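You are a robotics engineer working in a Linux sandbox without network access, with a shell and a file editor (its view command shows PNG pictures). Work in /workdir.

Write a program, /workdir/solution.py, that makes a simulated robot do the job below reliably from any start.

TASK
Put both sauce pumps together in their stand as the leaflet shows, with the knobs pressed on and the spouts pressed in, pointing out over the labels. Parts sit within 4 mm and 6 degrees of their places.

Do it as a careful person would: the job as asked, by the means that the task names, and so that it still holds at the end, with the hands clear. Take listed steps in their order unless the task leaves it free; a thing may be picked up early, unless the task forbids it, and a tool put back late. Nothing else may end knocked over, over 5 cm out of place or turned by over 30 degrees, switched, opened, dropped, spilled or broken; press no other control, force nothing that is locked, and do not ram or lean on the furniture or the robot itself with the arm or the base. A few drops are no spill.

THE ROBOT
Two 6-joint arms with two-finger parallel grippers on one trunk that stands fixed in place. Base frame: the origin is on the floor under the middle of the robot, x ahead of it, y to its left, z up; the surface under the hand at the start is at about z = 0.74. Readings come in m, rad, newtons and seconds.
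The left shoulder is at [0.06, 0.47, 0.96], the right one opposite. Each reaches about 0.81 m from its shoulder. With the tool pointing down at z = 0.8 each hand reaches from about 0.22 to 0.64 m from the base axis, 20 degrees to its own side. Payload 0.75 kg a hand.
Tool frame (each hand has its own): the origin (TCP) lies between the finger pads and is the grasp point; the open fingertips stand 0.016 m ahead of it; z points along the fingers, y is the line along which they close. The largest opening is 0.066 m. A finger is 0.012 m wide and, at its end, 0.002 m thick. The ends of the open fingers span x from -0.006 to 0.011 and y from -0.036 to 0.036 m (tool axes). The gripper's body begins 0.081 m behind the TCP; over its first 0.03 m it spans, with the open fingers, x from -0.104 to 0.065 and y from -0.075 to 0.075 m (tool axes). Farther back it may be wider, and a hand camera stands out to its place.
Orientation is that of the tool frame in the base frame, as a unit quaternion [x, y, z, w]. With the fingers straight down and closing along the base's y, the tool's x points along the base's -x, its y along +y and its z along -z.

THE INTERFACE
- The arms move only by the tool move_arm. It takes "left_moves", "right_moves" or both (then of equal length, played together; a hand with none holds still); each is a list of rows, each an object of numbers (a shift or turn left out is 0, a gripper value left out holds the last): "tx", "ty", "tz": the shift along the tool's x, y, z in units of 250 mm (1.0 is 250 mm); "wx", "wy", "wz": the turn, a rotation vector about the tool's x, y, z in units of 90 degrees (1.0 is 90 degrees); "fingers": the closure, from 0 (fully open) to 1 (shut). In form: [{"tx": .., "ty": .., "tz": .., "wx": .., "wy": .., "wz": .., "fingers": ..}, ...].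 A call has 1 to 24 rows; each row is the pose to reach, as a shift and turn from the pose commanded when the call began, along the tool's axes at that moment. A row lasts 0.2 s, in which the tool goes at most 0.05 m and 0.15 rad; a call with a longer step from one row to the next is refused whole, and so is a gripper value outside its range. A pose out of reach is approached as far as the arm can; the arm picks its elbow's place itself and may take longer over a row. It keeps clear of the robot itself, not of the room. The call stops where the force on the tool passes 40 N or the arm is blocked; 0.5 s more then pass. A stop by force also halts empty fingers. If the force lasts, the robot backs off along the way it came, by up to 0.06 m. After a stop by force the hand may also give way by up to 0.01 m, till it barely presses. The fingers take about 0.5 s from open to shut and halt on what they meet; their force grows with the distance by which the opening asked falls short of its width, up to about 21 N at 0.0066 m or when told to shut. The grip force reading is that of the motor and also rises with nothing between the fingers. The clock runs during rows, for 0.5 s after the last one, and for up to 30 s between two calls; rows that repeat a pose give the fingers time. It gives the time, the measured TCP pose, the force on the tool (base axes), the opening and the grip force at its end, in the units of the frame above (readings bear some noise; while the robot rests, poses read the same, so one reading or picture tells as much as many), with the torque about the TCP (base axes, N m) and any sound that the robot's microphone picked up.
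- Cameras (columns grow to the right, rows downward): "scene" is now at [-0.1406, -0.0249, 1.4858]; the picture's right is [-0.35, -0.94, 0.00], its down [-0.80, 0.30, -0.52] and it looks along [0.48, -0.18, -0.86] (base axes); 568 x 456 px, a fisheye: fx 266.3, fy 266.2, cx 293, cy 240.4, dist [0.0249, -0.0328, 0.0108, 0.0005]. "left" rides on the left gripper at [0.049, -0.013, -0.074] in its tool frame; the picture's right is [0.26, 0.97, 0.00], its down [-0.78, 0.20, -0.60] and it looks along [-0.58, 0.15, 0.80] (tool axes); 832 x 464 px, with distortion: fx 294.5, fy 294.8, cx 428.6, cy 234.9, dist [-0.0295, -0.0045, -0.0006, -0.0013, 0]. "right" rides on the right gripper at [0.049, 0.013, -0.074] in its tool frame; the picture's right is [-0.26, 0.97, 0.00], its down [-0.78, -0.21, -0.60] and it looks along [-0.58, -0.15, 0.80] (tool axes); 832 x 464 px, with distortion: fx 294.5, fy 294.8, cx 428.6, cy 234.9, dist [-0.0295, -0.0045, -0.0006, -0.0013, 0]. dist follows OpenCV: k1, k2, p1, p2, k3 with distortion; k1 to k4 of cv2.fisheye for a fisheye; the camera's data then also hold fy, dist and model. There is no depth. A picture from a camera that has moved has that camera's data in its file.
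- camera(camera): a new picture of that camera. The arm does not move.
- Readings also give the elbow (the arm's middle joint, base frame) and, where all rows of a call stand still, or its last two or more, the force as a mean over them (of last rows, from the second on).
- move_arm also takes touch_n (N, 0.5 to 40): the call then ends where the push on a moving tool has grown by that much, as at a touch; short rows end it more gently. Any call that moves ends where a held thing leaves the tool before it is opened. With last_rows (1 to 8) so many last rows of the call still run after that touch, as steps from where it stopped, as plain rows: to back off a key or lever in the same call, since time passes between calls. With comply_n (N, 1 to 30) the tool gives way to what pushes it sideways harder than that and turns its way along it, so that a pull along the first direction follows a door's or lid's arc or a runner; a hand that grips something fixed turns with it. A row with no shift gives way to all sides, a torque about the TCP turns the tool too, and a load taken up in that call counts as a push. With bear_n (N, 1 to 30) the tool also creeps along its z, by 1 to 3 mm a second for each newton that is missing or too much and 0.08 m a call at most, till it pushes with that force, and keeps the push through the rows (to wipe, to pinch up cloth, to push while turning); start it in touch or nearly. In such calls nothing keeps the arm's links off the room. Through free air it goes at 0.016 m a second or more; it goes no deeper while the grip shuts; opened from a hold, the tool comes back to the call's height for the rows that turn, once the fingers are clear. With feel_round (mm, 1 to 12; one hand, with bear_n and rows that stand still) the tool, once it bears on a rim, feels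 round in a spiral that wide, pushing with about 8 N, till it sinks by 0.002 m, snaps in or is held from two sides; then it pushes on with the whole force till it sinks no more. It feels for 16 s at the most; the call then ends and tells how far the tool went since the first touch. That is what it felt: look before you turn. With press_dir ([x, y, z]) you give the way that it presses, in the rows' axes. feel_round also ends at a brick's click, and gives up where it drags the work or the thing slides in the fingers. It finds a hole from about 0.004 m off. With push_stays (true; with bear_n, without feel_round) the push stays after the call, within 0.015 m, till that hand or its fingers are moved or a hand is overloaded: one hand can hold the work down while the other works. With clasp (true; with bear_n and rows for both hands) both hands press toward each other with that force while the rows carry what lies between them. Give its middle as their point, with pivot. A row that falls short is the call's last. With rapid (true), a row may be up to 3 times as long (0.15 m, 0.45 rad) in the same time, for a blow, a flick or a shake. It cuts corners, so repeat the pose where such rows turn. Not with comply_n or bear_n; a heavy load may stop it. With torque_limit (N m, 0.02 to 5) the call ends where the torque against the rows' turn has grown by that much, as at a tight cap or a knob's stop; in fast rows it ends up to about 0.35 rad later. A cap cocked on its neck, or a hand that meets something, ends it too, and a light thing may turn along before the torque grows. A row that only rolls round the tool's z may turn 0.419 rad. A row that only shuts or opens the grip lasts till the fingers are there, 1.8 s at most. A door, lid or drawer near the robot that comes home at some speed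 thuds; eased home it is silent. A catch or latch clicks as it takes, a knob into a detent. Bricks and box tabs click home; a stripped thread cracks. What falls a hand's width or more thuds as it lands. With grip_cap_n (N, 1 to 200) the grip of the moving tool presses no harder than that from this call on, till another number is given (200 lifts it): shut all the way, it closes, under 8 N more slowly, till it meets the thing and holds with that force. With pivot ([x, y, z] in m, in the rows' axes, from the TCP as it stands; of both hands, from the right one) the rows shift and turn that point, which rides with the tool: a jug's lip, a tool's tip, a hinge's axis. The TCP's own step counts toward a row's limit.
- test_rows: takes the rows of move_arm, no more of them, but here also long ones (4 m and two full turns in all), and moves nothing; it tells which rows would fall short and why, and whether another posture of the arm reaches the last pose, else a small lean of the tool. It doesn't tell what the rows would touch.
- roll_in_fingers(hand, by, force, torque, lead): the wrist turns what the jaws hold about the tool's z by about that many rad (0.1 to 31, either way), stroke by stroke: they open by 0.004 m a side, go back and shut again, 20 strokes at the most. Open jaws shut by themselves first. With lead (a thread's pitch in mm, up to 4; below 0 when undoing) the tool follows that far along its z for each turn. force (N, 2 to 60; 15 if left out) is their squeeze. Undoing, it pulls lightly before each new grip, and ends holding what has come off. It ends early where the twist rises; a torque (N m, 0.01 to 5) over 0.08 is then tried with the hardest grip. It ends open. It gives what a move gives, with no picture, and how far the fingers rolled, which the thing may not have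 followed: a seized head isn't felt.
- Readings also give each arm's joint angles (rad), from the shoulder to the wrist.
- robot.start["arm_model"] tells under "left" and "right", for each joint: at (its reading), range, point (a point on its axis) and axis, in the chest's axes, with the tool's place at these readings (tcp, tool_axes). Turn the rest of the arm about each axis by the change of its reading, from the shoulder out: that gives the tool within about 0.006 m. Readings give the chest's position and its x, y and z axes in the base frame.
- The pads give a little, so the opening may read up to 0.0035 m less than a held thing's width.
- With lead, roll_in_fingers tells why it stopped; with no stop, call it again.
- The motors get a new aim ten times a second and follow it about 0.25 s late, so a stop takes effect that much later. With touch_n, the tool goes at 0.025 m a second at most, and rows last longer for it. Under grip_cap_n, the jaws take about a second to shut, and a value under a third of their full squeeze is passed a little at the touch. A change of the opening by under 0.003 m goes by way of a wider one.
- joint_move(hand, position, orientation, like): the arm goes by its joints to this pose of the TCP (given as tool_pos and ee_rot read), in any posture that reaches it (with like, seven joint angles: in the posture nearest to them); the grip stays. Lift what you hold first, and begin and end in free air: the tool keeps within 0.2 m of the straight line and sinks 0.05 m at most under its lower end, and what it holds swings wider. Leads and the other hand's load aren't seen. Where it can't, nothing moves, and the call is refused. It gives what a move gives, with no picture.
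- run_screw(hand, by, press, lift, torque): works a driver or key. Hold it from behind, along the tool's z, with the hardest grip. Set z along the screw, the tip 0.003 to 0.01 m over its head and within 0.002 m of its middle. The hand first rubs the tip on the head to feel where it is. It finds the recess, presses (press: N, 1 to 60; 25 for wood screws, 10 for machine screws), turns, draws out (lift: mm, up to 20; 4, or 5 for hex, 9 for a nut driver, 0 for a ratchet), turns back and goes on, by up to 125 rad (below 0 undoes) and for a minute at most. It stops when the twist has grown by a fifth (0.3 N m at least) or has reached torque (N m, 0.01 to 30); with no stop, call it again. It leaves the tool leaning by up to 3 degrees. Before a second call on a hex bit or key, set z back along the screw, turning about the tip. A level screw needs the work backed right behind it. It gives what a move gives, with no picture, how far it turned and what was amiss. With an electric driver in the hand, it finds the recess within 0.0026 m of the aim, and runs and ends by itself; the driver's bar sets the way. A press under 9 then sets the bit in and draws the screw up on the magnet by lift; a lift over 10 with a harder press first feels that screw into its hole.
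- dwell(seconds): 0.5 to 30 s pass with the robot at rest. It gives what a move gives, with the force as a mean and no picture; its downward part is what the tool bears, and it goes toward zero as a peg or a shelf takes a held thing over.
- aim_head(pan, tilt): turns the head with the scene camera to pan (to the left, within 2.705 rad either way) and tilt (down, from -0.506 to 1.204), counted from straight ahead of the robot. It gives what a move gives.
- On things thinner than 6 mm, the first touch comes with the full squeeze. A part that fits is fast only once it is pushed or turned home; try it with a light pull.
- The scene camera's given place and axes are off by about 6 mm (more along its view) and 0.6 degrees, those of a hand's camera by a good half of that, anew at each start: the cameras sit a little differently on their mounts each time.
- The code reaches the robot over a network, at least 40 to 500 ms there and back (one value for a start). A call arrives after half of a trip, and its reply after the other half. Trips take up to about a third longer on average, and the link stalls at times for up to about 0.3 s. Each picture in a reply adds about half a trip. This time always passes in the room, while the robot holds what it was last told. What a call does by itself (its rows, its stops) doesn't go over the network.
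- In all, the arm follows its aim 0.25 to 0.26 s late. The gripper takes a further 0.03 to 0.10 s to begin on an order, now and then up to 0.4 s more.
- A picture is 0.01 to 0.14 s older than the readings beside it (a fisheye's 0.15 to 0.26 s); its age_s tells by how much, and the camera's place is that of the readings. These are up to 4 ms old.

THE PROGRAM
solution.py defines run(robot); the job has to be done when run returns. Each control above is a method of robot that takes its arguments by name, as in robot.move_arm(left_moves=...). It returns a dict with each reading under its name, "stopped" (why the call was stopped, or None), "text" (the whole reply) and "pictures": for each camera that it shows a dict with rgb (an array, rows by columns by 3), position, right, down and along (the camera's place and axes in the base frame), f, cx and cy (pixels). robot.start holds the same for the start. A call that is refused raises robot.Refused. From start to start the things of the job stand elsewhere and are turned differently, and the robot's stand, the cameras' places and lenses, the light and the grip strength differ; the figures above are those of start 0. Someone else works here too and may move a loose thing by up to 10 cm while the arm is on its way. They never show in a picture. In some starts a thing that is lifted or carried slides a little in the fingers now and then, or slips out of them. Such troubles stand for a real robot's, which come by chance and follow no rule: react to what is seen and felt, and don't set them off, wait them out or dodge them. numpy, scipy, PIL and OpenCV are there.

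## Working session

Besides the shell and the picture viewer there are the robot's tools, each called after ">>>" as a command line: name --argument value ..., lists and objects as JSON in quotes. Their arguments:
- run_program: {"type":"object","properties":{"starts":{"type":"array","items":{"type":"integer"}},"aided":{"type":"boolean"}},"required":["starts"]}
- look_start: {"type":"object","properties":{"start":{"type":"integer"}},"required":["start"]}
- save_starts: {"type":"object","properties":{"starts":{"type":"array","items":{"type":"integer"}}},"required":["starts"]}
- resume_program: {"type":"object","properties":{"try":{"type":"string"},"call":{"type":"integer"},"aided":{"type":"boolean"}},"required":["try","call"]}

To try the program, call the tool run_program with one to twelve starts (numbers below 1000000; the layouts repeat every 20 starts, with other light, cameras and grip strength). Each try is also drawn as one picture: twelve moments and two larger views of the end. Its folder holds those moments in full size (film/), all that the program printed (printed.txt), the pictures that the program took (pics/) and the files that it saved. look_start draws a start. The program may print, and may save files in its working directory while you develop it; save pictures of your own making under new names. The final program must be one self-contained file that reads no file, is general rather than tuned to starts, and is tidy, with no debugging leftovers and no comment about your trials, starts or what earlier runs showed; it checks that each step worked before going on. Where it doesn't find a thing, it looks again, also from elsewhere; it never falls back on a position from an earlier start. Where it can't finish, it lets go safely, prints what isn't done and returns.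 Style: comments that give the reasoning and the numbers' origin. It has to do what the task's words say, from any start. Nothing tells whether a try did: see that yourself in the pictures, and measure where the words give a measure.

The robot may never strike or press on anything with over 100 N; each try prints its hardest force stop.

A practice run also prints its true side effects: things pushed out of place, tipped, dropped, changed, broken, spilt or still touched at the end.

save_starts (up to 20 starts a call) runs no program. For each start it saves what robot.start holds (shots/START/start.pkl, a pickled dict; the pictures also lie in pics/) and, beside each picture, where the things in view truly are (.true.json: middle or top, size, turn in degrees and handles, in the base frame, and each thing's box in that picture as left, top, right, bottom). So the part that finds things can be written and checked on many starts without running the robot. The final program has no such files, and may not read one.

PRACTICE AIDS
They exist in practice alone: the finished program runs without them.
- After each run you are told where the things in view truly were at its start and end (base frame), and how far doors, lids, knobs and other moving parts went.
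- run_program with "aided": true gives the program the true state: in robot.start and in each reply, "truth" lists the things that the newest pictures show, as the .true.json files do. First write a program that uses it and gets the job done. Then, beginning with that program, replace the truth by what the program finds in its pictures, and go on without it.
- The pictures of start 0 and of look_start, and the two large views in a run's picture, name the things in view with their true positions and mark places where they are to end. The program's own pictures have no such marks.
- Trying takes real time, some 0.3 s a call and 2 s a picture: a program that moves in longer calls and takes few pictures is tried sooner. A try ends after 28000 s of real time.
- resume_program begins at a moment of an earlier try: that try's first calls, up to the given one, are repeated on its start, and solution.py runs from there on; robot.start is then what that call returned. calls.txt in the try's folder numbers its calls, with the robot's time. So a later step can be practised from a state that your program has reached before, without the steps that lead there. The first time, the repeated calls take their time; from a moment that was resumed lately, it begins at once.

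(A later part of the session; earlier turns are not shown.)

>>> run_program --starts '[120,121,122,123,125,126,128,129,130,131,132,134]'

```text
start 120: the program ran to its end; ended at 1085 s after 558 calls; force stops 0; side effects: none; picture: runs/029_start120/film.png
truly, at the start (base frame, m): pump stand middle [0.525, -0.061, 0.765], turned -106.0 degrees; red jar middle [0.66, 0.3, 0.791], turned -90.0 degrees; pump barrel middle [0.685, 0.225, 0.788], turned -90.0 degrees; valve ball middle [0.465, 0.15, 0.762], turned -90.0 degrees; pump spring middle [0.54, 0.15, 0.762], turned -90.0 degrees; red piston middle [0.675, -0.25, 0.784], turned -90.0 degrees; pump lid middle [0.515, 0.3, 0.756], turned -90.0 degrees; yellow jar middle [0.66, -0.4, 0.791], turned -90.0 degrees; pump barrel middle [0.685, -0.325, 0.788], turned -90.0 degrees; valve ball middle [0.465, -0.25, 0.762], turned -90.0 degrees; pump spring middle [0.54, -0.25, 0.762], turned -90.0 degrees; yellow piston middle [0.675, 0.15, 0.784], turned -90.0 degrees; pump lid middle [0.515, -0.4, 0.756], turned -90.0 degrees; pump spout middle [0.579, 0.218, 0.77], turned -90.0 degrees; red knob middle [0.475, -0.318, 0.756], turned -90.0 degrees; pump spout middle [0.579, -0.318, 0.77], turned -90.0 degrees
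truly, at the end (base frame, m): pump stand middle [0.515, -0.06, 0.765], turned -92.0 degrees; red jar middle [0.516, -0.011, 0.795], turned -92.0 degrees; red piston middle [0.515, -0.011, 0.85], turned -58.0 degrees; pump lid middle [0.515, -0.011, 0.848], turned -92.0 degrees; yellow jar middle [0.513, -0.109, 0.795], turned -92.0 degrees; yellow piston middle [0.512, -0.108, 0.85], turned -125.0 degrees; pump lid middle [0.512, -0.108, 0.848], turned -92.0 degrees; pump spout middle [0.463, -0.01, 0.873], turned -91.0 degrees; red knob middle [0.515, -0.011, 0.894], turned 1.0 degrees; pump spout middle [0.46, -0.107, 0.873], turned -91.0 degrees; yellow knob middle [0.512, -0.108, 0.894], turned -65.0 degrees; sauce pump set parts tray middle [0.575, -0.33, 0.762], turned -90.0 degrees; sauce pump set parts tray middle [0.575, 0.23, 0.762], turned -90.0 degrees
Both pumps are together.

start 121: the program ran to its end; ended at 1251 s after 565 calls; force stops 0; side effects: none; picture: runs/029_start121/film.png
truly, at the start (base frame, m): pump stand middle [0.546, -0.052, 0.765], turned -85.0 degrees; red jar middle [0.645, 0.307, 0.791], turned -87.0 degrees; pump barrel middle [0.674, 0.234, 0.788], turned -87.0 degrees; valve ball middle [0.459, 0.146, 0.762], turned -87.0 degrees; pump spring middle [0.534, 0.151, 0.762], turned -87.0 degrees; red piston middle [0.661, -0.256, 0.784], turned -89.0 degrees; pump lid middle [0.5, 0.299, 0.756], turned -87.0 degrees; yellow jar middle [0.65, -0.407, 0.791], turned -89.0 degrees; pump barrel middle [0.673, -0.331, 0.788], turned -89.0 degrees; valve ball middle [0.451, -0.261, 0.762], turned -89.0 degrees; pump spring middle [0.526, -0.259, 0.762], turned -89.0 degrees; yellow piston middle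 [0.669, 0.159, 0.784], turned -87.0 degrees; pump lid middle [0.505, -0.41, 0.756], turned -89.0 degrees; pump spout middle [0.569, 0.221, 0.77], turned -87.0 degrees; red knob middle [0.463, -0.329, 0.756], turned -89.0 degrees; pump spout middle [0.567, -0.326, 0.77], turned -89.0 degrees
truly, at the end (base frame, m): pump stand middle [0.537, -0.053, 0.765], turned -89.0 degrees; red jar middle [0.535, -0.004, 0.795], turned -89.0 degrees; red piston middle [0.534, -0.004, 0.85], turned -40.0 degrees; pump lid middle [0.534, -0.004, 0.848], turned -89.0 degrees; yellow jar middle [0.537, -0.102, 0.795], turned -89.0 degrees; yellow piston middle [0.536, -0.101, 0.85], turned -121.0 degrees; pump lid middle [0.536, -0.101, 0.848], turned -89.0 degrees; pump spout middle [0.482, -0.005, 0.873], turned -89.0 degrees; red knob middle [0.534, -0.004, 0.894], turned -85.0 degrees; pump spout middle [0.484, -0.101, 0.873], turned -90.0 degrees; yellow knob middle [0.536, -0.101, 0.894], turned -167.0 degrees; sauce pump set parts tray middle [0.563, -0.339, 0.762], turned -89.0 degrees; sauce pump set parts tray middle [0.564, 0.233, 0.762], turned -87.0 degrees
Both pumps are together.

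start 122: the program ran to its end; ended at 1056 s after 589 calls; force stops 0; side effects: none; picture: runs/029_start122/film.png
truly, at the start (base frame, m): pump stand middle [0.557, -0.048, 0.765], turned -79.0 degrees; red jar middle [0.66, 0.3, 0.791], turned -90.0 degrees; pump barrel middle [0.685, 0.225, 0.788], turned -90.0 degrees; valve ball middle [0.465, 0.15, 0.762], turned -90.0 degrees; pump spring middle [0.54, 0.15, 0.762], turned -90.0 degrees; red piston middle [0.618, -0.238, 0.784], turned -84.0 degrees; pump lid middle [0.515, 0.3, 0.756], turned -90.0 degrees; yellow jar middle [0.618, -0.389, 0.791], turned -84.0 degrees; pump barrel middle [0.635, -0.311, 0.788], turned -84.0 degrees; valve ball middle [0.409, -0.26, 0.762], turned -84.0 degrees; pump spring middle [0.483, -0.252, 0.762], turned -84.0 degrees; yellow piston middle [0.675, 0.15, 0.784], turned -90.0 degrees; pump lid middle [0.474, -0.404, 0.756], turned -84.0 degrees; pump spout middle [0.579, 0.218, 0.77], turned -90.0 degrees; red knob middle [0.426, -0.326, 0.756], turned -84.0 degrees; pump spout middle [0.529, -0.316, 0.77], turned -84.0 degrees
truly, at the end (base frame, m): pump stand middle [0.548, -0.049, 0.765], turned -90.0 degrees; red jar middle [0.547, 0.0, 0.795], turned -90.0 degrees; red piston middle [0.546, -0.001, 0.85], turned -57.0 degrees; pump lid middle [0.546, -0.001, 0.848], turned -90.0 degrees; yellow jar middle [0.547, -0.098, 0.795], turned -90.0 degrees; yellow piston middle [0.547, -0.098, 0.85], turned -118.0 degrees; pump lid middle [0.547, -0.098, 0.848], turned -90.0 degrees; pump spout middle [0.494, -0.001, 0.873], turned -90.0 degrees; red knob middle [0.546, -0.001, 0.894], turned 3.0 degrees; pump spout middle [0.494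, -0.097, 0.873], turned -90.0 degrees; yellow knob middle [0.547, -0.098, 0.894], turned -63.0 degrees; sauce pump set parts tray middle [0.527, -0.328, 0.762], turned -84.0 degrees; sauce pump set parts tray middle [0.575, 0.231, 0.762], turned -90.0 degrees
Both pumps are together.

start 123: the program ran to its end; ended at 1237 s after 576 calls; force stops 0; side effects: none; picture: runs/029_start123/film.png
truly, at the start (base frame, m): pump stand middle [0.529, -0.056, 0.765], turned -75.0 degrees; red jar middle [0.653, 0.284, 0.791], turned -90.0 degrees; pump barrel middle [0.677, 0.209, 0.788], turned -90.0 degrees; valve ball middle [0.457, 0.136, 0.762], turned -90.0 degrees; pump spring middle [0.532, 0.135, 0.762], turned -90.0 degrees; red piston middle [0.655, -0.245, 0.784], turned -87.0 degrees; pump lid middle [0.508, 0.286, 0.756], turned -90.0 degrees; yellow jar middle [0.649, -0.396, 0.791], turned -87.0 degrees; pump barrel middle [0.669, -0.32, 0.788], turned -87.0 degrees; valve ball middle [0.445, -0.258, 0.762], turned -87.0 degrees; pump spring middle [0.52, -0.253, 0.762], turned -87.0 degrees; yellow piston middle [0.667, 0.134, 0.784], turned -90.0 degrees; pump lid middle [0.504, -0.404, 0.756], turned -87.0 degrees; pump spout middle [0.571, 0.203, 0.77], turned -90.0 degrees; red knob middle [0.459, -0.325, 0.756], turned -87.0 degrees; pump spout middle [0.563, -0.319, 0.77], turned -87.0 degrees
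truly, at the end (base frame, m): pump stand middle [0.521, -0.056, 0.765], turned -91.0 degrees; red jar middle [0.521, -0.007, 0.795], turned -91.0 degrees; red piston middle [0.52, -0.008, 0.85], turned -59.0 degrees; pump lid middle [0.52, -0.008, 0.848], turned -91.0 degrees; yellow jar middle [0.519, -0.105, 0.795], turned -91.0 degrees; yellow piston middle [0.518, -0.105, 0.85], turned -123.0 degrees; pump lid middle [0.519, -0.104, 0.848], turned -91.0 degrees; pump spout middle [0.468, -0.006, 0.873], turned -92.0 degrees; red knob middle [0.52, -0.008, 0.894], turned 2.0 degrees; pump spout middle [0.466, -0.104, 0.873], turned -90.0 degrees; yellow knob middle [0.518, -0.105, 0.894], turned -69.0 degrees; sauce pump set parts tray middle [0.56, -0.331, 0.762], turned -87.0 degrees; sauce pump set parts tray middle [0.568, 0.215, 0.762], turned -90.0 degrees
Both pumps are together.

start 125: the program ran to its end; ended at 1122 s after 604 calls; force stops 0; side effects: none; picture: runs/029_start125/film.png
truly, at the start (base frame, m): pump stand middle [0.592, -0.041, 0.765], turned -78.0 degrees; red jar middle [0.66, 0.3, 0.791], turned -90.0 degrees; pump barrel middle [0.685, 0.225, 0.788], turned -90.0 degrees; valve ball middle [0.465, 0.15, 0.762], turned -90.0 degrees; pump spring middle [0.54, 0.15, 0.762], turned -90.0 degrees; red piston middle [0.641, -0.247, 0.784], turned -95.0 degrees; pump lid middle [0.515, 0.3, 0.756], turned -90.0 degrees; yellow jar middle [0.614, -0.396, 0.791], turned -95.0 degrees; pump barrel middle [0.645, -0.323, 0.788], turned -95.0 degrees; valve ball middle [0.432, -0.23, 0.762], turned -95.0 degrees; pump spring middle [0.506, -0.236, 0.762], turned -95.0 degrees; yellow piston middle [0.675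, 0.15, 0.784], turned -90.0 degrees; pump lid middle [0.469, -0.384, 0.756], turned -95.0 degrees; pump spout middle [0.579, 0.218, 0.77], turned -90.0 degrees; red knob middle [0.436, -0.299, 0.756], turned -95.0 degrees; pump spout middle [0.539, -0.307, 0.77], turned -95.0 degrees
truly, at the end (base frame, m): pump stand middle [0.578, -0.042, 0.765], turned -89.0 degrees; red jar middle [0.577, 0.007, 0.795], turned -89.0 degrees; red piston middle [0.576, 0.007, 0.85], turned -58.0 degrees; pump lid middle [0.576, 0.007, 0.848], turned -89.0 degrees; yellow jar middle [0.578, -0.091, 0.795], turned -89.0 degrees; yellow piston middle [0.577, -0.09, 0.85], turned -125.0 degrees; pump lid middle [0.577, -0.09, 0.848], turned -89.0 degrees; pump spout middle [0.524, 0.006, 0.873], turned -90.0 degrees; red knob middle [0.576, 0.007, 0.894], turned 5.0 degrees; pump spout middle [0.525, -0.09, 0.873], turned -90.0 degrees; yellow knob middle [0.577, -0.09, 0.894], turned -170.0 degrees; sauce pump set parts tray middle [0.535, -0.319, 0.762], turned -95.0 degrees; sauce pump set parts tray middle [0.575, 0.23, 0.762], turned -90.0 degrees
Both pumps are together.

start 126: the simulator could not run this start; take another

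start 128: the simulator could not run this start; take another

start 129: the program ran to its end; ended at 1158 s after 590 calls; force stops 0; side effects: none; picture: runs/029_start129/film.png
truly, at the start (base frame, m): pump stand middle [0.572, -0.045, 0.765], turned -77.0 degrees; red jar middle [0.66, 0.3, 0.791], turned -90.0 degrees; pump barrel middle [0.685, 0.225, 0.788], turned -90.0 degrees; valve ball middle [0.465, 0.15, 0.762], turned -90.0 degrees; pump spring middle [0.54, 0.15, 0.762], turned -90.0 degrees; red piston middle [0.652, -0.262, 0.784], turned -87.0 degrees; pump lid middle [0.515, 0.3, 0.756], turned -90.0 degrees; yellow jar middle [0.646, -0.412, 0.791], turned -87.0 degrees; pump barrel middle [0.666, -0.336, 0.788], turned -87.0 degrees; valve ball middle [0.443, -0.273, 0.762], turned -87.0 degrees; pump spring middle [0.517, -0.269, 0.762], turned -87.0 degrees; yellow piston middle [0.675, 0.15, 0.784], turned -90.0 degrees; pump lid middle [0.501, -0.42, 0.756], turned -87.0 degrees; pump spout middle [0.579, 0.218, 0.77], turned -90.0 degrees; red knob middle [0.456, -0.341, 0.756], turned -87.0 degrees; pump spout middle [0.56, -0.335, 0.77], turned -87.0 degrees
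truly, at the end (base frame, m): pump stand middle [0.564, -0.045, 0.765], turned -90.0 degrees; red jar middle [0.563, 0.004, 0.795], turned -90.0 degrees; red piston middle [0.562, 0.004, 0.85], turned -39.0 degrees; pump lid middle [0.562, 0.003, 0.848], turned -90.0 degrees; yellow jar middle [0.564, -0.094, 0.795], turned -90.0 degrees; yellow piston middle [0.563, -0.093, 0.85], turned -122.0 degrees; pump lid middle [0.563, -0.093, 0.848], turned -90.0 degrees; pump spout middle [0.51, 0.003, 0.873], turned -90.0 degrees; red knob middle [0.562, 0.004, 0.894], turned 5.0 degrees; pump spout middle [0.511, -0.094, 0.873], turned -90.0 degrees; yellow knob middle [0.563, -0.093, 0.894], turned 177.0 degrees; sauce pump set parts tray middle [0.557, -0.347, 0.762], turned -87.0 degrees; sauce pump set parts tray middle [0.575, 0.23, 0.762], turned -90.0 degrees
Both pumps are together.

start 130: the program ran to its end; ended at 1030 s after 593 calls; force stops 0; side effects: none; picture: runs/029_start130/film.png
truly, at the start (base frame, m): pump stand middle [0.497, -0.036, 0.765], turned -95.0 degrees; red jar middle [0.65, 0.302, 0.791], turned -90.0 degrees; pump barrel middle [0.676, 0.228, 0.788], turned -90.0 degrees; valve ball middle [0.456, 0.151, 0.762], turned -90.0 degrees; pump spring middle [0.531, 0.151, 0.762], turned -90.0 degrees; red piston middle [0.661, -0.248, 0.784], turned -97.0 degrees; pump lid middle [0.505, 0.301, 0.756], turned -90.0 degrees; yellow jar middle [0.629, -0.395, 0.791], turned -97.0 degrees; pump barrel middle [0.663, -0.324, 0.788], turned -97.0 degrees; valve ball middle [0.453, -0.224, 0.762], turned -97.0 degrees; pump spring middle [0.527, -0.233, 0.762], turned -97.0 degrees; yellow piston middle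 [0.666, 0.153, 0.784], turned -90.0 degrees; pump lid middle [0.485, -0.379, 0.756], turned -97.0 degrees; pump spout middle [0.569, 0.22, 0.77], turned -90.0 degrees; red knob middle [0.455, -0.293, 0.756], turned -97.0 degrees; pump spout middle [0.558, -0.305, 0.77], turned -97.0 degrees
truly, at the end (base frame, m): pump stand middle [0.489, -0.037, 0.765], turned -90.0 degrees; red jar middle [0.488, 0.012, 0.795], turned -90.0 degrees; red piston middle [0.487, 0.013, 0.85], turned -57.0 degrees; pump lid middle [0.487, 0.012, 0.848], turned -90.0 degrees; yellow jar middle [0.488, -0.086, 0.795], turned -90.0 degrees; yellow piston middle [0.487, -0.085, 0.85], turned -122.0 degrees; pump lid middle [0.487, -0.085, 0.848], turned -90.0 degrees; pump spout middle [0.435, 0.012, 0.873], turned -91.0 degrees; red knob middle [0.487, 0.013, 0.894], turned -117.0 degrees; pump spout middle [0.435, -0.085, 0.873], turned -90.0 degrees; yellow knob middle [0.487, -0.085, 0.894], turned -63.0 degrees; sauce pump set parts tray middle [0.553, -0.316, 0.762], turned -97.0 degrees; sauce pump set parts tray middle [0.565, 0.232, 0.762], turned -90.0 degrees
Both pumps are together.

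start 131: the program did not end by itself; ended at 96 s after 59 calls; force stops 0; side effects: none; picture: runs/029_start131/film.png
truly, at the start (base frame, m): pump stand middle [0.515, -0.064, 0.765], turned -77.0 degrees; red jar middle [0.651, 0.312, 0.791], turned -90.0 degrees; pump barrel middle [0.676, 0.237, 0.788], turned -90.0 degrees; valve ball middle [0.456, 0.163, 0.762], turned -90.0 degrees; pump spring middle [0.531, 0.163, 0.762], turned -90.0 degrees; red piston middle [0.675, -0.25, 0.784], turned -90.0 degrees; pump lid middle [0.506, 0.313, 0.756], turned -90.0 degrees; yellow jar middle [0.66, -0.4, 0.791], turned -90.0 degrees; pump barrel middle [0.685, -0.325, 0.788], turned -90.0 degrees; valve ball middle [0.465, -0.25, 0.762], turned -90.0 degrees; pump spring middle [0.54, -0.25, 0.762], turned -90.0 degrees; yellow piston middle [0.666, 0.162, 0.784], turned -90.0 degrees; pump lid middle [0.515, -0.4, 0.756], turned -90.0 degrees; pump spout middle [0.57, 0.231, 0.77], turned -90.0 degrees; red knob middle [0.475, -0.318, 0.756], turned -90.0 degrees; pump spout middle [0.579, -0.318, 0.77], turned -90.0 degrees
truly, at the end (base frame, m): pump stand middle [0.389, -0.042, 0.765], turned -89.0 degrees; red jar middle [0.389, 0.008, 0.795], turned -89.0 degrees; pump barrel middle [0.676, 0.237, 0.788], turned -90.0 degrees; valve ball middle [0.456, 0.163, 0.762], turned -90.0 degrees; pump spring middle [0.531, 0.163, 0.762], turned -90.0 degrees; pump lid middle [0.506, 0.313, 0.756], turned -90.0 degrees; yellow jar middle [0.66, -0.4, 0.791], turned -90.0 degrees; pump barrel middle [0.685, -0.325, 0.788], turned -90.0 degrees; valve ball middle [0.465, -0.25, 0.762], turned -90.0 degrees; pump spring middle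 [0.54, -0.25, 0.762], turned -90.0 degrees; yellow piston middle [0.666, 0.162, 0.784], turned -90.0 degrees; pump lid middle [0.515, -0.4, 0.756], turned -90.0 degrees; pump spout middle [0.57, 0.231, 0.77], turned -90.0 degrees; red knob middle [0.475, -0.318, 0.756], turned -90.0 degrees; yellow knob middle [0.466, 0.231, 0.756], turned -90.0 degrees; sauce pump set parts tray middle [0.566, 0.243, 0.762], turned -90.0 degrees

start 132: the program ran to its end; ended at 967 s after 572 calls; force stops 0; side effects: none; picture: runs/029_start132/film.png
truly, at the start (base frame, m): pump stand middle [0.514, -0.06, 0.765], turned -107.0 degrees; red jar middle [0.66, 0.3, 0.791], turned -90.0 degrees; pump barrel middle [0.685, 0.225, 0.788], turned -90.0 degrees; valve ball middle [0.465, 0.15, 0.762], turned -90.0 degrees; pump spring middle [0.54, 0.15, 0.762], turned -90.0 degrees; red piston middle [0.641, -0.266, 0.784], turned -90.0 degrees; pump lid middle [0.515, 0.3, 0.756], turned -90.0 degrees; yellow jar middle [0.626, -0.416, 0.791], turned -90.0 degrees; pump barrel middle [0.651, -0.341, 0.788], turned -90.0 degrees; valve ball middle [0.431, -0.267, 0.762], turned -90.0 degrees; pump spring middle [0.506, -0.267, 0.762], turned -90.0 degrees; yellow piston middle [0.675, 0.15, 0.784], turned -90.0 degrees; pump lid middle [0.481, -0.417, 0.756], turned -90.0 degrees; pump spout middle [0.579, 0.218, 0.77], turned -90.0 degrees; red knob middle [0.441, -0.335, 0.756], turned -90.0 degrees; pump spout middle [0.545, -0.335, 0.77], turned -90.0 degrees
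truly, at the end (base frame, m): pump stand middle [0.497, -0.06, 0.765], turned -90.0 degrees; red jar middle [0.496, -0.011, 0.795], turned -90.0 degrees; red piston middle [0.496, -0.011, 0.85], turned -42.0 degrees; pump lid middle [0.496, -0.012, 0.848], turned -90.0 degrees; yellow jar middle [0.496, -0.109, 0.795], turned -90.0 degrees; yellow piston middle [0.495, -0.109, 0.85], turned -125.0 degrees; pump lid middle [0.496, -0.109, 0.848], turned -90.0 degrees; pump spout middle [0.444, -0.011, 0.873], turned -92.0 degrees; red knob middle [0.496, -0.011, 0.894], turned -102.0 degrees; pump spout middle [0.444, -0.108, 0.873], turned -90.0 degrees; yellow knob middle [0.495, -0.109, 0.894], turned -64.0 degrees; sauce pump set parts tray middle [0.541, -0.347, 0.762], turned -90.0 degrees; sauce pump set parts tray middle [0.575, 0.23, 0.762], turned -90.0 degrees
Both pumps are together.

start 134: the simulator could not run this start; take another
```

```bash
cd /workdir; ls -la runs | tail -16; ls -la runs/029_start131; cat runs/029_start131/printed.txt; tail -8 runs/029_start131/calls.txt | cut -c1-300; free -m; df -h /workdir /tmp; du -sh runs; dmesg 2>/dev/null | tail; cat /sys/fs/cgroup/memory.max /sys/fs/cgroup/memory.peak /sys/fs/cgroup/memory.events 2>/dev/null
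```

```text
drwxr-xr-x   4 agent agent  4096 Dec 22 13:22 026_start118
drwxr-xr-x   4 agent agent 12288 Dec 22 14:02 027_start48
drwxr-xr-x   4 agent agent 16384 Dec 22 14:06 027_start50
drwxr-xr-x   4 agent agent  4096 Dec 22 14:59 028_start48
drwxr-xr-x   4 agent agent  4096 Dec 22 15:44 029_start120
drwxr-xr-x   4 agent agent  4096 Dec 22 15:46 029_start121
drwxr-xr-x   4 agent agent  4096 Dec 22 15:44 029_start122
drwxr-xr-x   4 agent agent  4096 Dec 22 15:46 029_start123
drwxr-xr-x   4 agent agent  4096 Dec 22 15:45 029_start125
drwxr-xr-x   4 agent agent  4096 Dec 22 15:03 029_start126
drwxr-xr-x   4 agent agent  4096 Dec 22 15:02 029_start128
drwxr-xr-x   4 agent agent  4096 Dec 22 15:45 029_start129
drwxr-xr-x   4 agent agent  4096 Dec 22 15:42 029_start130
drwxr-xr-x   4 agent agent  4096 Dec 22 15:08 029_start131
drwxr-xr-x   4 agent agent  4096 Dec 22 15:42 029_start132
drwxr-xr-x   4 agent agent  4096 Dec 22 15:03 029_start134
total 1132
drwxr-xr-x   4 agent agent    4096 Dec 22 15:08 .
drwxr-xr-x 105 agent agent    4096 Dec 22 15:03 ..
-rw-r--r--   1 agent agent    1078 Jan  1  1970 calls.txt
drwxr-xr-x   2 agent agent    4096 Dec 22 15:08 film
-rw-r--r--   1 agent agent 1036182 Jan  1  1970 film.png
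drwxr-xr-x   2 agent agent    4096 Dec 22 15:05 pics
-rw-r--r--   1 agent agent       0 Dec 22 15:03 printed.txt
-rw-r--r--   1 agent agent  101582 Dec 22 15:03 solution.py
52 88.5 s move_arm
53 89.9 s move_arm
54 91.3 s move_arm
55 92.5 s move_arm
56 92.6 s camera
57 92.8 s camera
58 94.2 s move_arm
59 96.0 s move_arm
               total        used        free      shared  buff/cache   available
Mem:            3984         349        3440          13         430        3634
Swap:              0           0           0
Filesystem      Size  Used Avail Use% Mounted on
/dev/vda        252G   17G   65G  21% /
/dev/vda        252G   17G   65G  21% /
16G	runs
```

View /workdir/runs/029_start131/film.png

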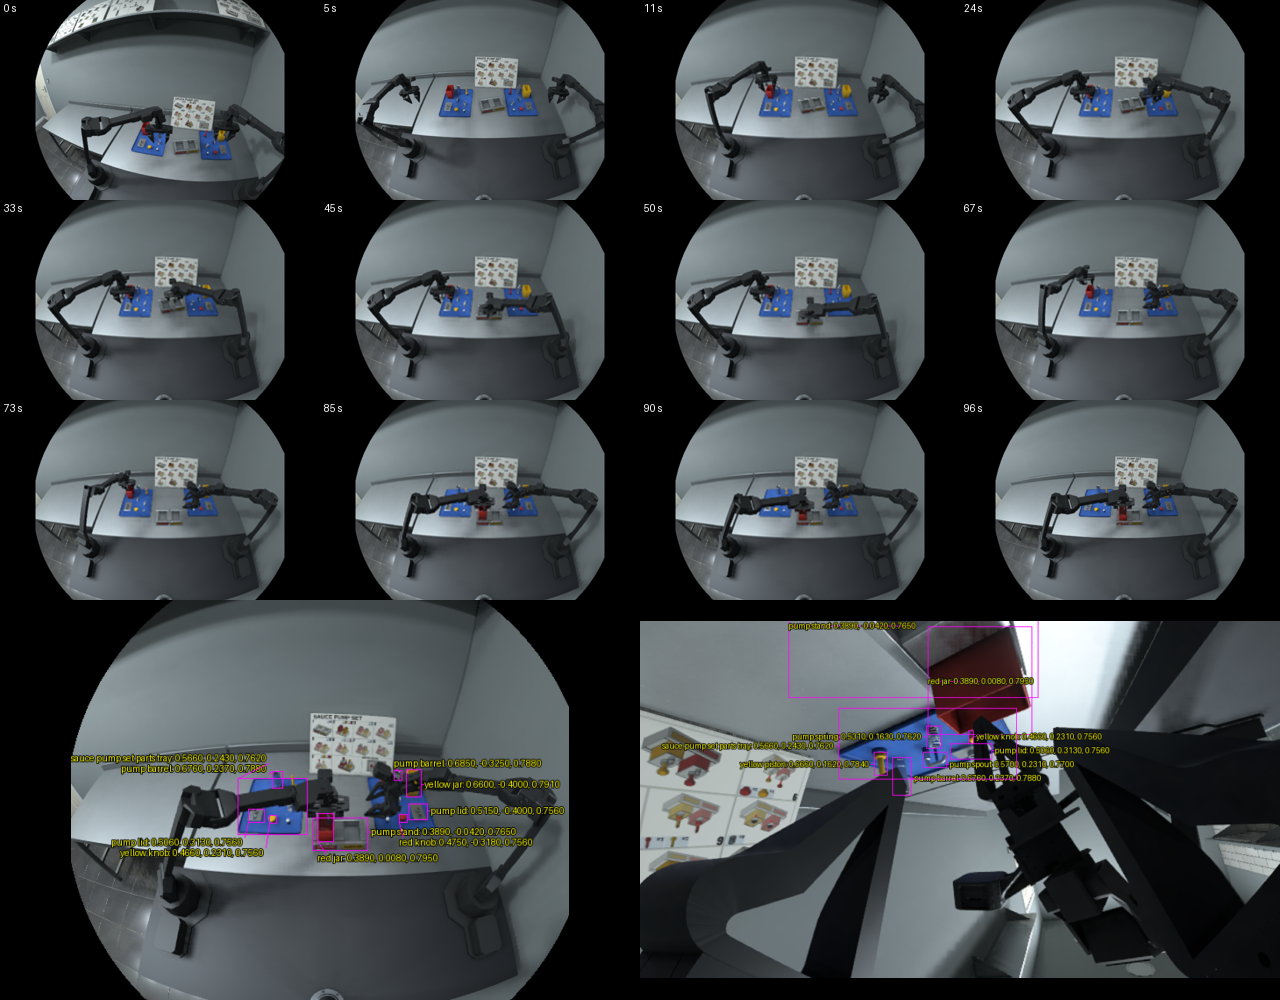

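```bash
cd /workdir; cat dev/f_bench.py
```

```text
# ---------------------------------------------------------------------------
# The bench: what stands where, kept up to date by looking.
# ---------------------------------------------------------------------------

TABLE = 0.74
COLOURS = {"left": ("red", RED), "right": ("yellow", YELLOW)}  # the leaflet: ketchup on the left
OTHER = {"left": "right", "right": "left"}
LEVEL = spread(1, 0.01, 0.01, 1)  # a thing that stands where it was last seen
NO_SHIFT = np.zeros((1, 3))


class Part(Thing):
    """A part of the pump on one side of the stand."""

    def __init__(self, kind, side, tray):
        self.kind, self.side, self.tray, self.done = kind, side, tray, False
        self.doubt, self.snapped = LEVEL, False
        self.base, self.seat, self.gates = None, None, []  # the bench links the parts up
        self.facts = KINDS[kind]
        colour_name, colour = COLOURS[side]
        outward = 1 if tray.name.startswith("left") else -1
        self.lying_mesh = self.facts.lying_mesh(colour)
        super().__init__(f"{kind} of the {colour_name} pump", self.facts.mesh(colour),
                         pose(self.facts.nest * [1, outward, 1] * MM), tray)

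    @property
    def mesh(self):
        return self.lying_mesh if self.parent is None and not self.upright() else self.shape

    def upright(self):
        return tilt_of(self.T) < 20 * DEG


class Gate:
    """A narrow place on a part's way: the part's foot has to pass a point of another thing."""

    def __init__(self, part, thing, height, depth):
        self.part, self.thing, self.depth = part, thing, depth
        self.point = np.r_[part.seat[:2, 3] * (thing is part.base), height]

    def at(self):
        return apply(self.thing.T, self.point)

    def rise(self):
        """How far the part is above its seat when it comes to the gate."""
        return (self.at() - apply(self.part.base.T, self.part.seat[:3, 3]))[2]


class Bench:
    def __init__(self, robot):
        self.robot = robot
        self.arms = {side: Arm(robot, side) for side in COLOURS}
        for side, arm in self.arms.items():
            arm.partner = self.arms[OTHER[side]]
        self.trays = {side: Thing(side + " tray", tray_mesh(arm.outward)) for side, arm in self.arms.items()}
        self.stand = Thing("stand", stand_mesh())
        self.home = None  # where the survey finds the stand
        self.views = []  # the pictures of the last look
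        # Pistons and knobs come in the tray of the other pump's jar.
        self.parts = {(kind, side): Part(kind, side, self.trays[OTHER[side] if kind in ("piston", "knob") else side])
                      for kind in KINDS for side in COLOURS}
        for (kind, side), part in self.parts.items():
            part.base = self.parts.get((part.facts.base, side), self.stand)
            part.seat = pose(part.facts.seat * [1, self.arms[side].outward, 1])
            part.gates = [Gate(part, self.parts.get((met, side), self.stand), height, depth)
                          for met, height, depth in part.facts.gates]

    def idle(self):
        return [arm for arm in self.arms.values() if arm.held is None]

    def holder(self, part):
        return next((arm for arm in self.arms.values() if arm.held is part), None)

    def fixtures(self):
        return [t for t in (*self.trays.values(), self.stand, *self.parts.values()) if t is self.stand or not t.lost]

    def things(self):
        return self.fixtures() + [t for arm in self.arms.values() for t in (arm.tool, *arm.tips, *arm.stubs)]

    def scene_view(self):
        picture = self.robot.camera(camera="scene")["pictures"]["scene"]
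        return View(picture, Thing("scene camera", None, camera_pose(picture)))

    def find_trays(self, view):
        """The trays are the two large blue patches on the table."""
        spots = grid((0.35, 0.003), (0.65, 0.003)) + [0.6, 0]
        shape = (len(np.unique(spots[:, 0])), -1)
        uv = view.project(np.c_[spots, np.full(len(spots), TABLE + 8 * MM)]).reshape(*shape, 2)
        blue = (sample(view.tints[..., 0], uv) > 0.5).astype(np.uint8)
        blue = cv2.morphologyEx(blue, cv2.MORPH_OPEN, np.ones((3, 3)))
        _, labels, stats, _ = cv2.connectedComponentsWithStats(blue)
        large = np.argsort(-stats[1:, cv2.CC_STAT_AREA])[:2] + 1
        # At least a third of a tray's 330 x 270 mm must show.
        if len(large) < 2 or stats[large[1], cv2.CC_STAT_AREA] * 0.003 ** 2 < 0.03:
            raise Trouble("the trays are not in view")
        patches = sorted((spots[labels.ravel() == k] for k in large), key=lambda p: -p[:, 1].mean())
        for (side, tray), patch in zip(self.trays.items(), patches):
            middle, _, angle = cv2.minAreaRect(patch.astype(np.float32))
            tray.T = pose((*middle, TABLE + 4 * MM), yaw=((angle + 45) % 90 - 45) * DEG)
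            tray.T = tray.T @ pose((0, -5 * MM * self.arms[side].outward, 0))

    def hunt(self, views, thing, trials, shifts, doubt, width=3.0, least=0.4):
        """Try a thing at each of some poses with each of some shifts.

        The best is kept if the pictures show at least a share of its edges."""
        last, ranked, fits = thing.T, [], []
        others = [t for t in self.things() if not t.rides_on(thing)]
        targets = [thing] + [t for t in self.fixtures() if t.rides_on(thing) and t is not thing]
        floors = list(self.trays.values())
        for T in trials:
            thing.T, poses = T, all_shifted(T, shifts)
            scores = sum(search(view, targets, targets + floors, thing, poses, width) for view in views)
            ranked.append((scores.max(), poses[scores.argmax()]))
        for _, T in sorted(ranked, key=lambda pair: -pair[0])[:8 + len(ranked) // 25]:
            thing.T = T
            share, weight = support(fit(views, targets, targets + others, {thing: doubt}, (round(3 * width), 5, 3)))
            # A few edges may match by chance, and up to a third of many.
            fits.append(((share - 0.33) * weight, share * weight / (weight + 10), thing.T))
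        _, share, T = max(fits, key=lambda result: result[0])
        note('hunt', thing.name, len(trials), 'trials', np.array([f[1] for f in fits]), round(share, 2), apply(T, thing.mesh.middle) * 1000, np.degrees([tilt_of(T), yaw_of(T)]))  # dev
        thing.T = T  # dev
        show('hunt', views, find_edges(views, targets, targets + others, 3))  # dev
        thing.T = T if share > least else last
        return share > least

    def find_stand(self, view):
        """Try the stand all over the table between the trays; its labels mark its front."""
        middle = (self.trays["left"].at + self.trays["right"].at) / 2
        trials = [pose((*middle[:2], TABLE), yaw=yaw) for yaw in np.arange(-60, 61, 6) * DEG]
        return self.hunt([view], self.stand, trials, grid((0.24, 0.006), (0.2, 0.006), (0, 1)),
                         spread(6, 0.01, 0.01, 5), width=2.0)

    def calibrate(self, arm, view):
        """Find how the camera sits on its mount from the open fingertips in its picture."""
        camera, tips, given = arm.camera, list(arm.tips), arm.mount
        poses = [camera.parent.T @ shifted(given, shift) for shift in grid(*[(9 * MM, 1.5 * MM)] * 3)]
        camera.T = poses[search(view, tips, tips, camera, poses, width=4.0).argmax()]
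        found = fit([view], tips, tips, {camera: spread(3, 3, 0.35, 0.35)}, (10, 5, 3), {camera: given})
        if support(found)[0] < 0.6:
            raise Trouble(f"the {arm.side} camera does not show its fingers")

    def orient(self, arm, view, targets, turns=9.0):
        """Find a hand that may be several degrees off: its joints' zeros are not yet known."""
        T = arm.tool.T
        for half, step, width in ((turns, 1.5, 6.0), (2.0, 0.5, 3.0)):
            axes = arm.camera.T[:3, :3]
            poses = [nudged(arm.camera.T, np.r_[0, 0, 0, axes @ angles * DEG])
                     for angles in grid((half, step), (half, step), (half, 2 * step))]
            best = poses[search(view, targets, self.things(), arm.camera, poses, width).argmax()]
            arm.tool.T = best @ inv(arm.camera.local)
        return fit([view], targets, self.things(), {arm.tool: spread(12, 12, 5, 5)}, (12, 6, 3), {arm.tool: T})

    def look(self, arms, near, needed=(), loose=(), reaches=(12, 5, 3)):
        """Take pictures with these hands; fit them and the `loose` things to what is near a place.

        Returns the matches. Nothing is learnt from pictures that do not show the `needed` things."""
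        self.views, loose = [arm.view() for arm in arms], dict(loose)
        targets = [t for t in self.fixtures() if norm(apply(t.T, t.mesh.middle) - near) < 0.1 + t.mesh.radius]
        # The stand may get nudged against the trays, so only the one in question is the measure.
        anchor, trays = needed[0].root if needed else None, []
        if anchor in (self.stand, *self.trays.values()) and anchor not in loose:
            targets = [t for t in targets if t.root is anchor or t in needed]
            if anchor is self.stand:  # a held part may hide most of it; the trays then steady the fit
                trays = list(self.trays.values())
        seated = [part for part in self.parts.values() if part.done and part in targets]
        # Near the place of its last picture, a hand is four times as well known as far from it.
        free = {arm.tool: spread(3, 3, 0.8, 0.8) * min(1, 0.25 + span(arm.sightings[-1][1], arm.tool.T) / 0.2)
                for arm in arms}
        free |= {t: t.facts.slack for t in seated} | {tray: spread(1.5, 0.7, 0.15, 0.3) for tray in trays} | loose
        before = {thing: thing.local for thing in free}
        found = fit(self.views, targets + trays, self.things(), free, reaches, {t: t.seat for t in seated})
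        for t in free:  # dev
            if t not in seated + trays or t in needed: note('   ', t.name.ljust(26), tw(twist_between(before[t] if t.parent is None else t.parent.T @ before[t], t.T)), 'sd', tw(DOUBT[t]), np.array(support([e for e in found if (e.view.camera.rides_on(t) if t.name.endswith('hand') else e.thing is t or e.thing.parent is t and t.mesh is None)])))  # dev
        note('    needed', *[f'{t.name} {np.array(support(found, *[u for u in targets if u.rides_on(t)]))}' for t in needed])  # dev
        show('look', self.views, found)  # dev
        dump_look(self, self.views, f'look{CALLS[0]:04d}.pkl', before)  # dev
        for tray in trays:
            tray.local = before[tray]
        for thing in needed:
            share, weight = support(found, thing, *[t for t in targets if t.rides_on(thing)])
            # By chance, up to a tenth of a part's edges match, and up to 0.3 of the stand's straight
            # grey ones. A thing that is all but hidden has the benefit of the doubt.
            if (share * weight + 1) / (weight + 2) < (0.36 if thing is self.stand else 0.22):
                for moved, local in before.items():
                    moved.local = local
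                raise Missing(thing)
        for arm in arms:
            arm.learn()
        return found

    def survey(self, aside):
        """Find trays and stand from the head, then closely with the hands, which also places these.

        `aside` (m) shifts all points of view."""
        for arm in self.arms.values():
            arm.jump(pose(arm.shoulder + [0.28, 0, 0.04], tool_axes(0, 0)))
        # From the head, the middle of the table lies 0.85 rad below level.
        self.robot.aim_head(pan=5 * aside, tilt=0.85)
        scene = self.scene_view()
        self.find_trays(scene)
        trays = list(self.trays.values())
        fit([scene], trays + list(self.parts.values()), [t for t in self.things() if t is not self.stand],
            {tray: spread(10, 0.01, 0.01, 5) for tray in trays}, (6, 3))
        if not self.find_stand(scene):
            raise Trouble("the stand is not in view")

        views, sightings = [], {side: [] for side in self.arms}
        for side, arm in self.arms.items():
            tray = self.trays[side]
            own = [tray] + [part for part in self.parts.values() if part.tray is tray]
            arm.move(pose((*(tray.at[:2] - [0.12, aside]), 0.98), tool_axes(0, 0)))
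            view = arm.view()
            self.calibrate(arm, view)
            found = self.orient(arm, view, own)
            for over_stand in (False, True):
                if over_stand:
                    place = (0.38 + aside, self.stand.at[1] + 0.1 * arm.outward, 0.96)
                    arm.move(pose(place, tool_axes(-0.3 * arm.outward, 0.1)))
                    view = arm.view()
                    found = self.orient(arm, view, self.fixtures(), turns=3.0)
                note('survey', side, np.array(support(found)), np.array(support(found, self.stand)))  # dev
                if support(found)[0] < 0.35:
                    raise Trouble(f"the {side} camera does not show the trays")
                arm.learn()
                views.append(view)
                sightings[side].append((arm.q, arm.leave_behind(view)))
            arm.move(pose((0.36, tray.at[1], 0.99), tool_axes(0, 0)))
        free = {view.camera.parent: spread(8, 8, 2, 2) for view in views} | {scene.camera: spread(8, 8, 0.6, 0.6)}
        free |= {thing: spread(8, 0.01, 0.01, 2) for thing in trays + [self.stand]}
        found = fit(views + [scene], self.fixtures(), self.fixtures(), free, (8, 4, 3))
        for side, arm in self.arms.items():
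            arm.learn([(q, tool.T) for q, tool in sightings[side]])
            arm.rest = np.zeros(6)
            arm.read(arm.reply)
        self.home = self.stand.T
        show('survey', views + [scene], found)  # dev
```

```bash
cd /workdir; cat dev/replay.py; cat dev/hook.py; ls runs/024* -d; ls runs/024_start3* | head -30
```

```text
"""replay.py run : replays a run with its own solution.py and dumps its looks"""
import sys, pickle, glob, json, os, cv2, numpy as np
run = '/workdir/runs/' + sys.argv[1]
L = pickle.load(open(run + '/log.pkl', 'rb'))
pics = [f for f in sorted(glob.glob(run + '/pics/*.png')) if not os.path.basename(f).startswith('000')]
start = pickle.load(open(sorted(glob.glob(run + '/state*.pkl'))[0], 'rb'))['start']
class R:
    Refused = RuntimeError
    def __init__(s): s.start = start; s.i = 0; s.p = 0
    def __getattr__(s, name):
        def call(**k):
            n, nm, kk, r = L[s.i]; s.i += 1
            assert nm == name, (n, nm, name)
            r = dict(r)
            if name == 'camera':
                while not pics[s.p].endswith(k['camera'] + '.png'): s.p += 1
                f = pics[s.p]; s.p += 1
                r['pictures'] = {k['camera']: json.load(open(f[:-3] + 'json')) | dict(rgb=cv2.imread(f)[..., ::-1].copy())}
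            return r
        return call
os.makedirs('/tmp/replay', exist_ok=True); os.chdir('/tmp/replay')
g = {}; exec(open(run + '/solution.py').read() + open('/workdir/dev/dump.py').read(), g)
B = []
g['restore'] = lambda b: B.append(b)
g['save'] = lambda b: None
g['show'] = lambda tag, views, found: tag == 'look' and g['dump_look'](B[0], views, f"{run}/look{g['CALLS'][0]:04d}.pkl")
g['run'](R())

import pickle, time, os, traceback, sys
np.set_printoptions(precision=2, suppress=True, linewidth=220)
LOG = []
DOUBT = {}
CALLS = [0]
TRUTH = []
NOW = [0.0]
T0 = time.time()
class Logged:
    def __init__(s, robot): s._r = robot; s.start = robot.start; s.Refused = robot.Refused
    def __getattr__(s, name):
        if name.startswith('_'): raise AttributeError(name)
        f = getattr(s._r, name)
        def call(**k):
            r = f(**k); CALLS[0] += 1
            NOW[0] = r.get('t', NOW[0])
            LOG.append((CALLS[0], name, k, {a: b for a, b in r.items() if a != 'pictures'}))
            if 'truth' in r: TRUTH[:] = [r['truth']]
            for line in r.get('text', '').splitlines():
                if any(w in line for w in ('sound', 'click', 'thud', 'stopped', 'short', 'left the', 'heard')): note('!!!', line)
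            return r
        return call
    def __getstate__(s): return {}
def note(*a):
    with open('notes.txt', 'a') as f: print(f'[{CALLS[0]} t={NOW[0]:.0f} r={time.time()-T0:.0f}]', *a, file=f)
def tw(v): return np.r_[np.asarray(v[:3]) / MM, np.asarray(v[3:]) / DEG]
def show(tag, views, found):
    for i, v in enumerate(views):
        cv2.imwrite(f'o{CALLS[0]:04d}_{tag}_{i}.jpg'.replace(' ', '_'), overlay(v, found, 1.5), [cv2.IMWRITE_JPEG_QUALITY, 85])
def hooked(f, robot):
    try: f(Logged(robot))
    except Exception: note(traceback.format_exc()); print(traceback.format_exc()[-300:])
    finally: pickle.dump(LOG, open('log.pkl', 'wb'))

def save(bench):
    st = dict(home=bench.home, calls=CALLS[0], start=bench.robot.start, things={t.name: (t.parent and t.parent.name, t.local, {k: v for k, v in vars(t).items() if k in ('done', 'seat', 'doubt', 'lost', 'snapped')}) for t in bench.fixtures()},
              arms={s: {k: v for k, v in vars(a).items() if k in ('offsets', 'rest', 'sightings', 'command', 'adrift', 'opening', 'reply')} | {'cam': a.camera.local} for s, a in bench.arms.items()})
    for a in st['arms'].values(): a['reply'] = {k: v for k, v in a['reply'].items() if k != 'pictures'}
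    pickle.dump(st, open(f'state{CALLS[0]:04d}.pkl', 'wb')); note('saved state')
STATE = [None]
def restore(bench):
    st = STATE[0]
    if st is None: return False
    bench.home = st['home']
    names = {t.name: t for t in bench.fixtures()}
    for n, (p, local, more) in st['things'].items():
        names[n].parent = names.get(p); names[n].local = local; vars(names[n]).update(more)
    for s, d in st['arms'].items():
        a = bench.arms[s]; a.camera.local = d.pop('cam'); vars(a).update(d); a.read(a.reply)
    return True
def hooked(f, robot):
    r = Logged(robot)
    if os.path.exists('/workdir/dev/resume.txt') and (robot.start.get('t', 1) > 0.5):
        STATE[0] = pickle.load(open(open('/workdir/dev/resume.txt').read().strip(), 'rb'))
        r.start = STATE[0]['start']; CALLS[0] = STATE[0]['calls']
    try: f(r)
    except Exception: note(traceback.format_exc()); print(traceback.format_exc()[-300:])
    finally: pickle.dump(LOG, open('log.pkl', 'wb')); note('cpu', round(time.process_time()))

def true_places(bench):
    if not TRUTH: return ''
    st = [t for t in TRUTH[0] if t['name'] == 'pump stand']
    if not st: return TRUTH[0]
    T = inv(pose(np.array(st[0]['centre']) - UP * 0.025, yaw=(st[0]['yaw'] + 90) * DEG))
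    return '; '.join(f"{t['name'].replace('pump ', '')} {np.round(apply(T, t['centre']) * 1000).astype(int)} t{t['tilt']} z{round((t['foot_top_z'][0] - .74) * 1000)}-{round((t['foot_top_z'][1] - .74) * 1000)}" for t in TRUTH[0] if 'centre' in t and t is not st[0] and norm(apply(T, t['centre'])[:2]) < 0.11)

def truth_now(bench):
    note('  truth', true_places(bench))
    if TRUTH: note('  all', '; '.join(f"{t['name'].replace('pump ', '')} {np.round(np.array(t['centre']) * 1000).astype(int)} t{t.get('tilt')}" for t in TRUTH[0] if 'centre' in t and (t.get('tilt') or 0) > 2))
runs/024_start45
runs/024_start46
runs/024_start47
runs/024_start58ls: cannot access 'runs/024_start3*': No such file or directory
```

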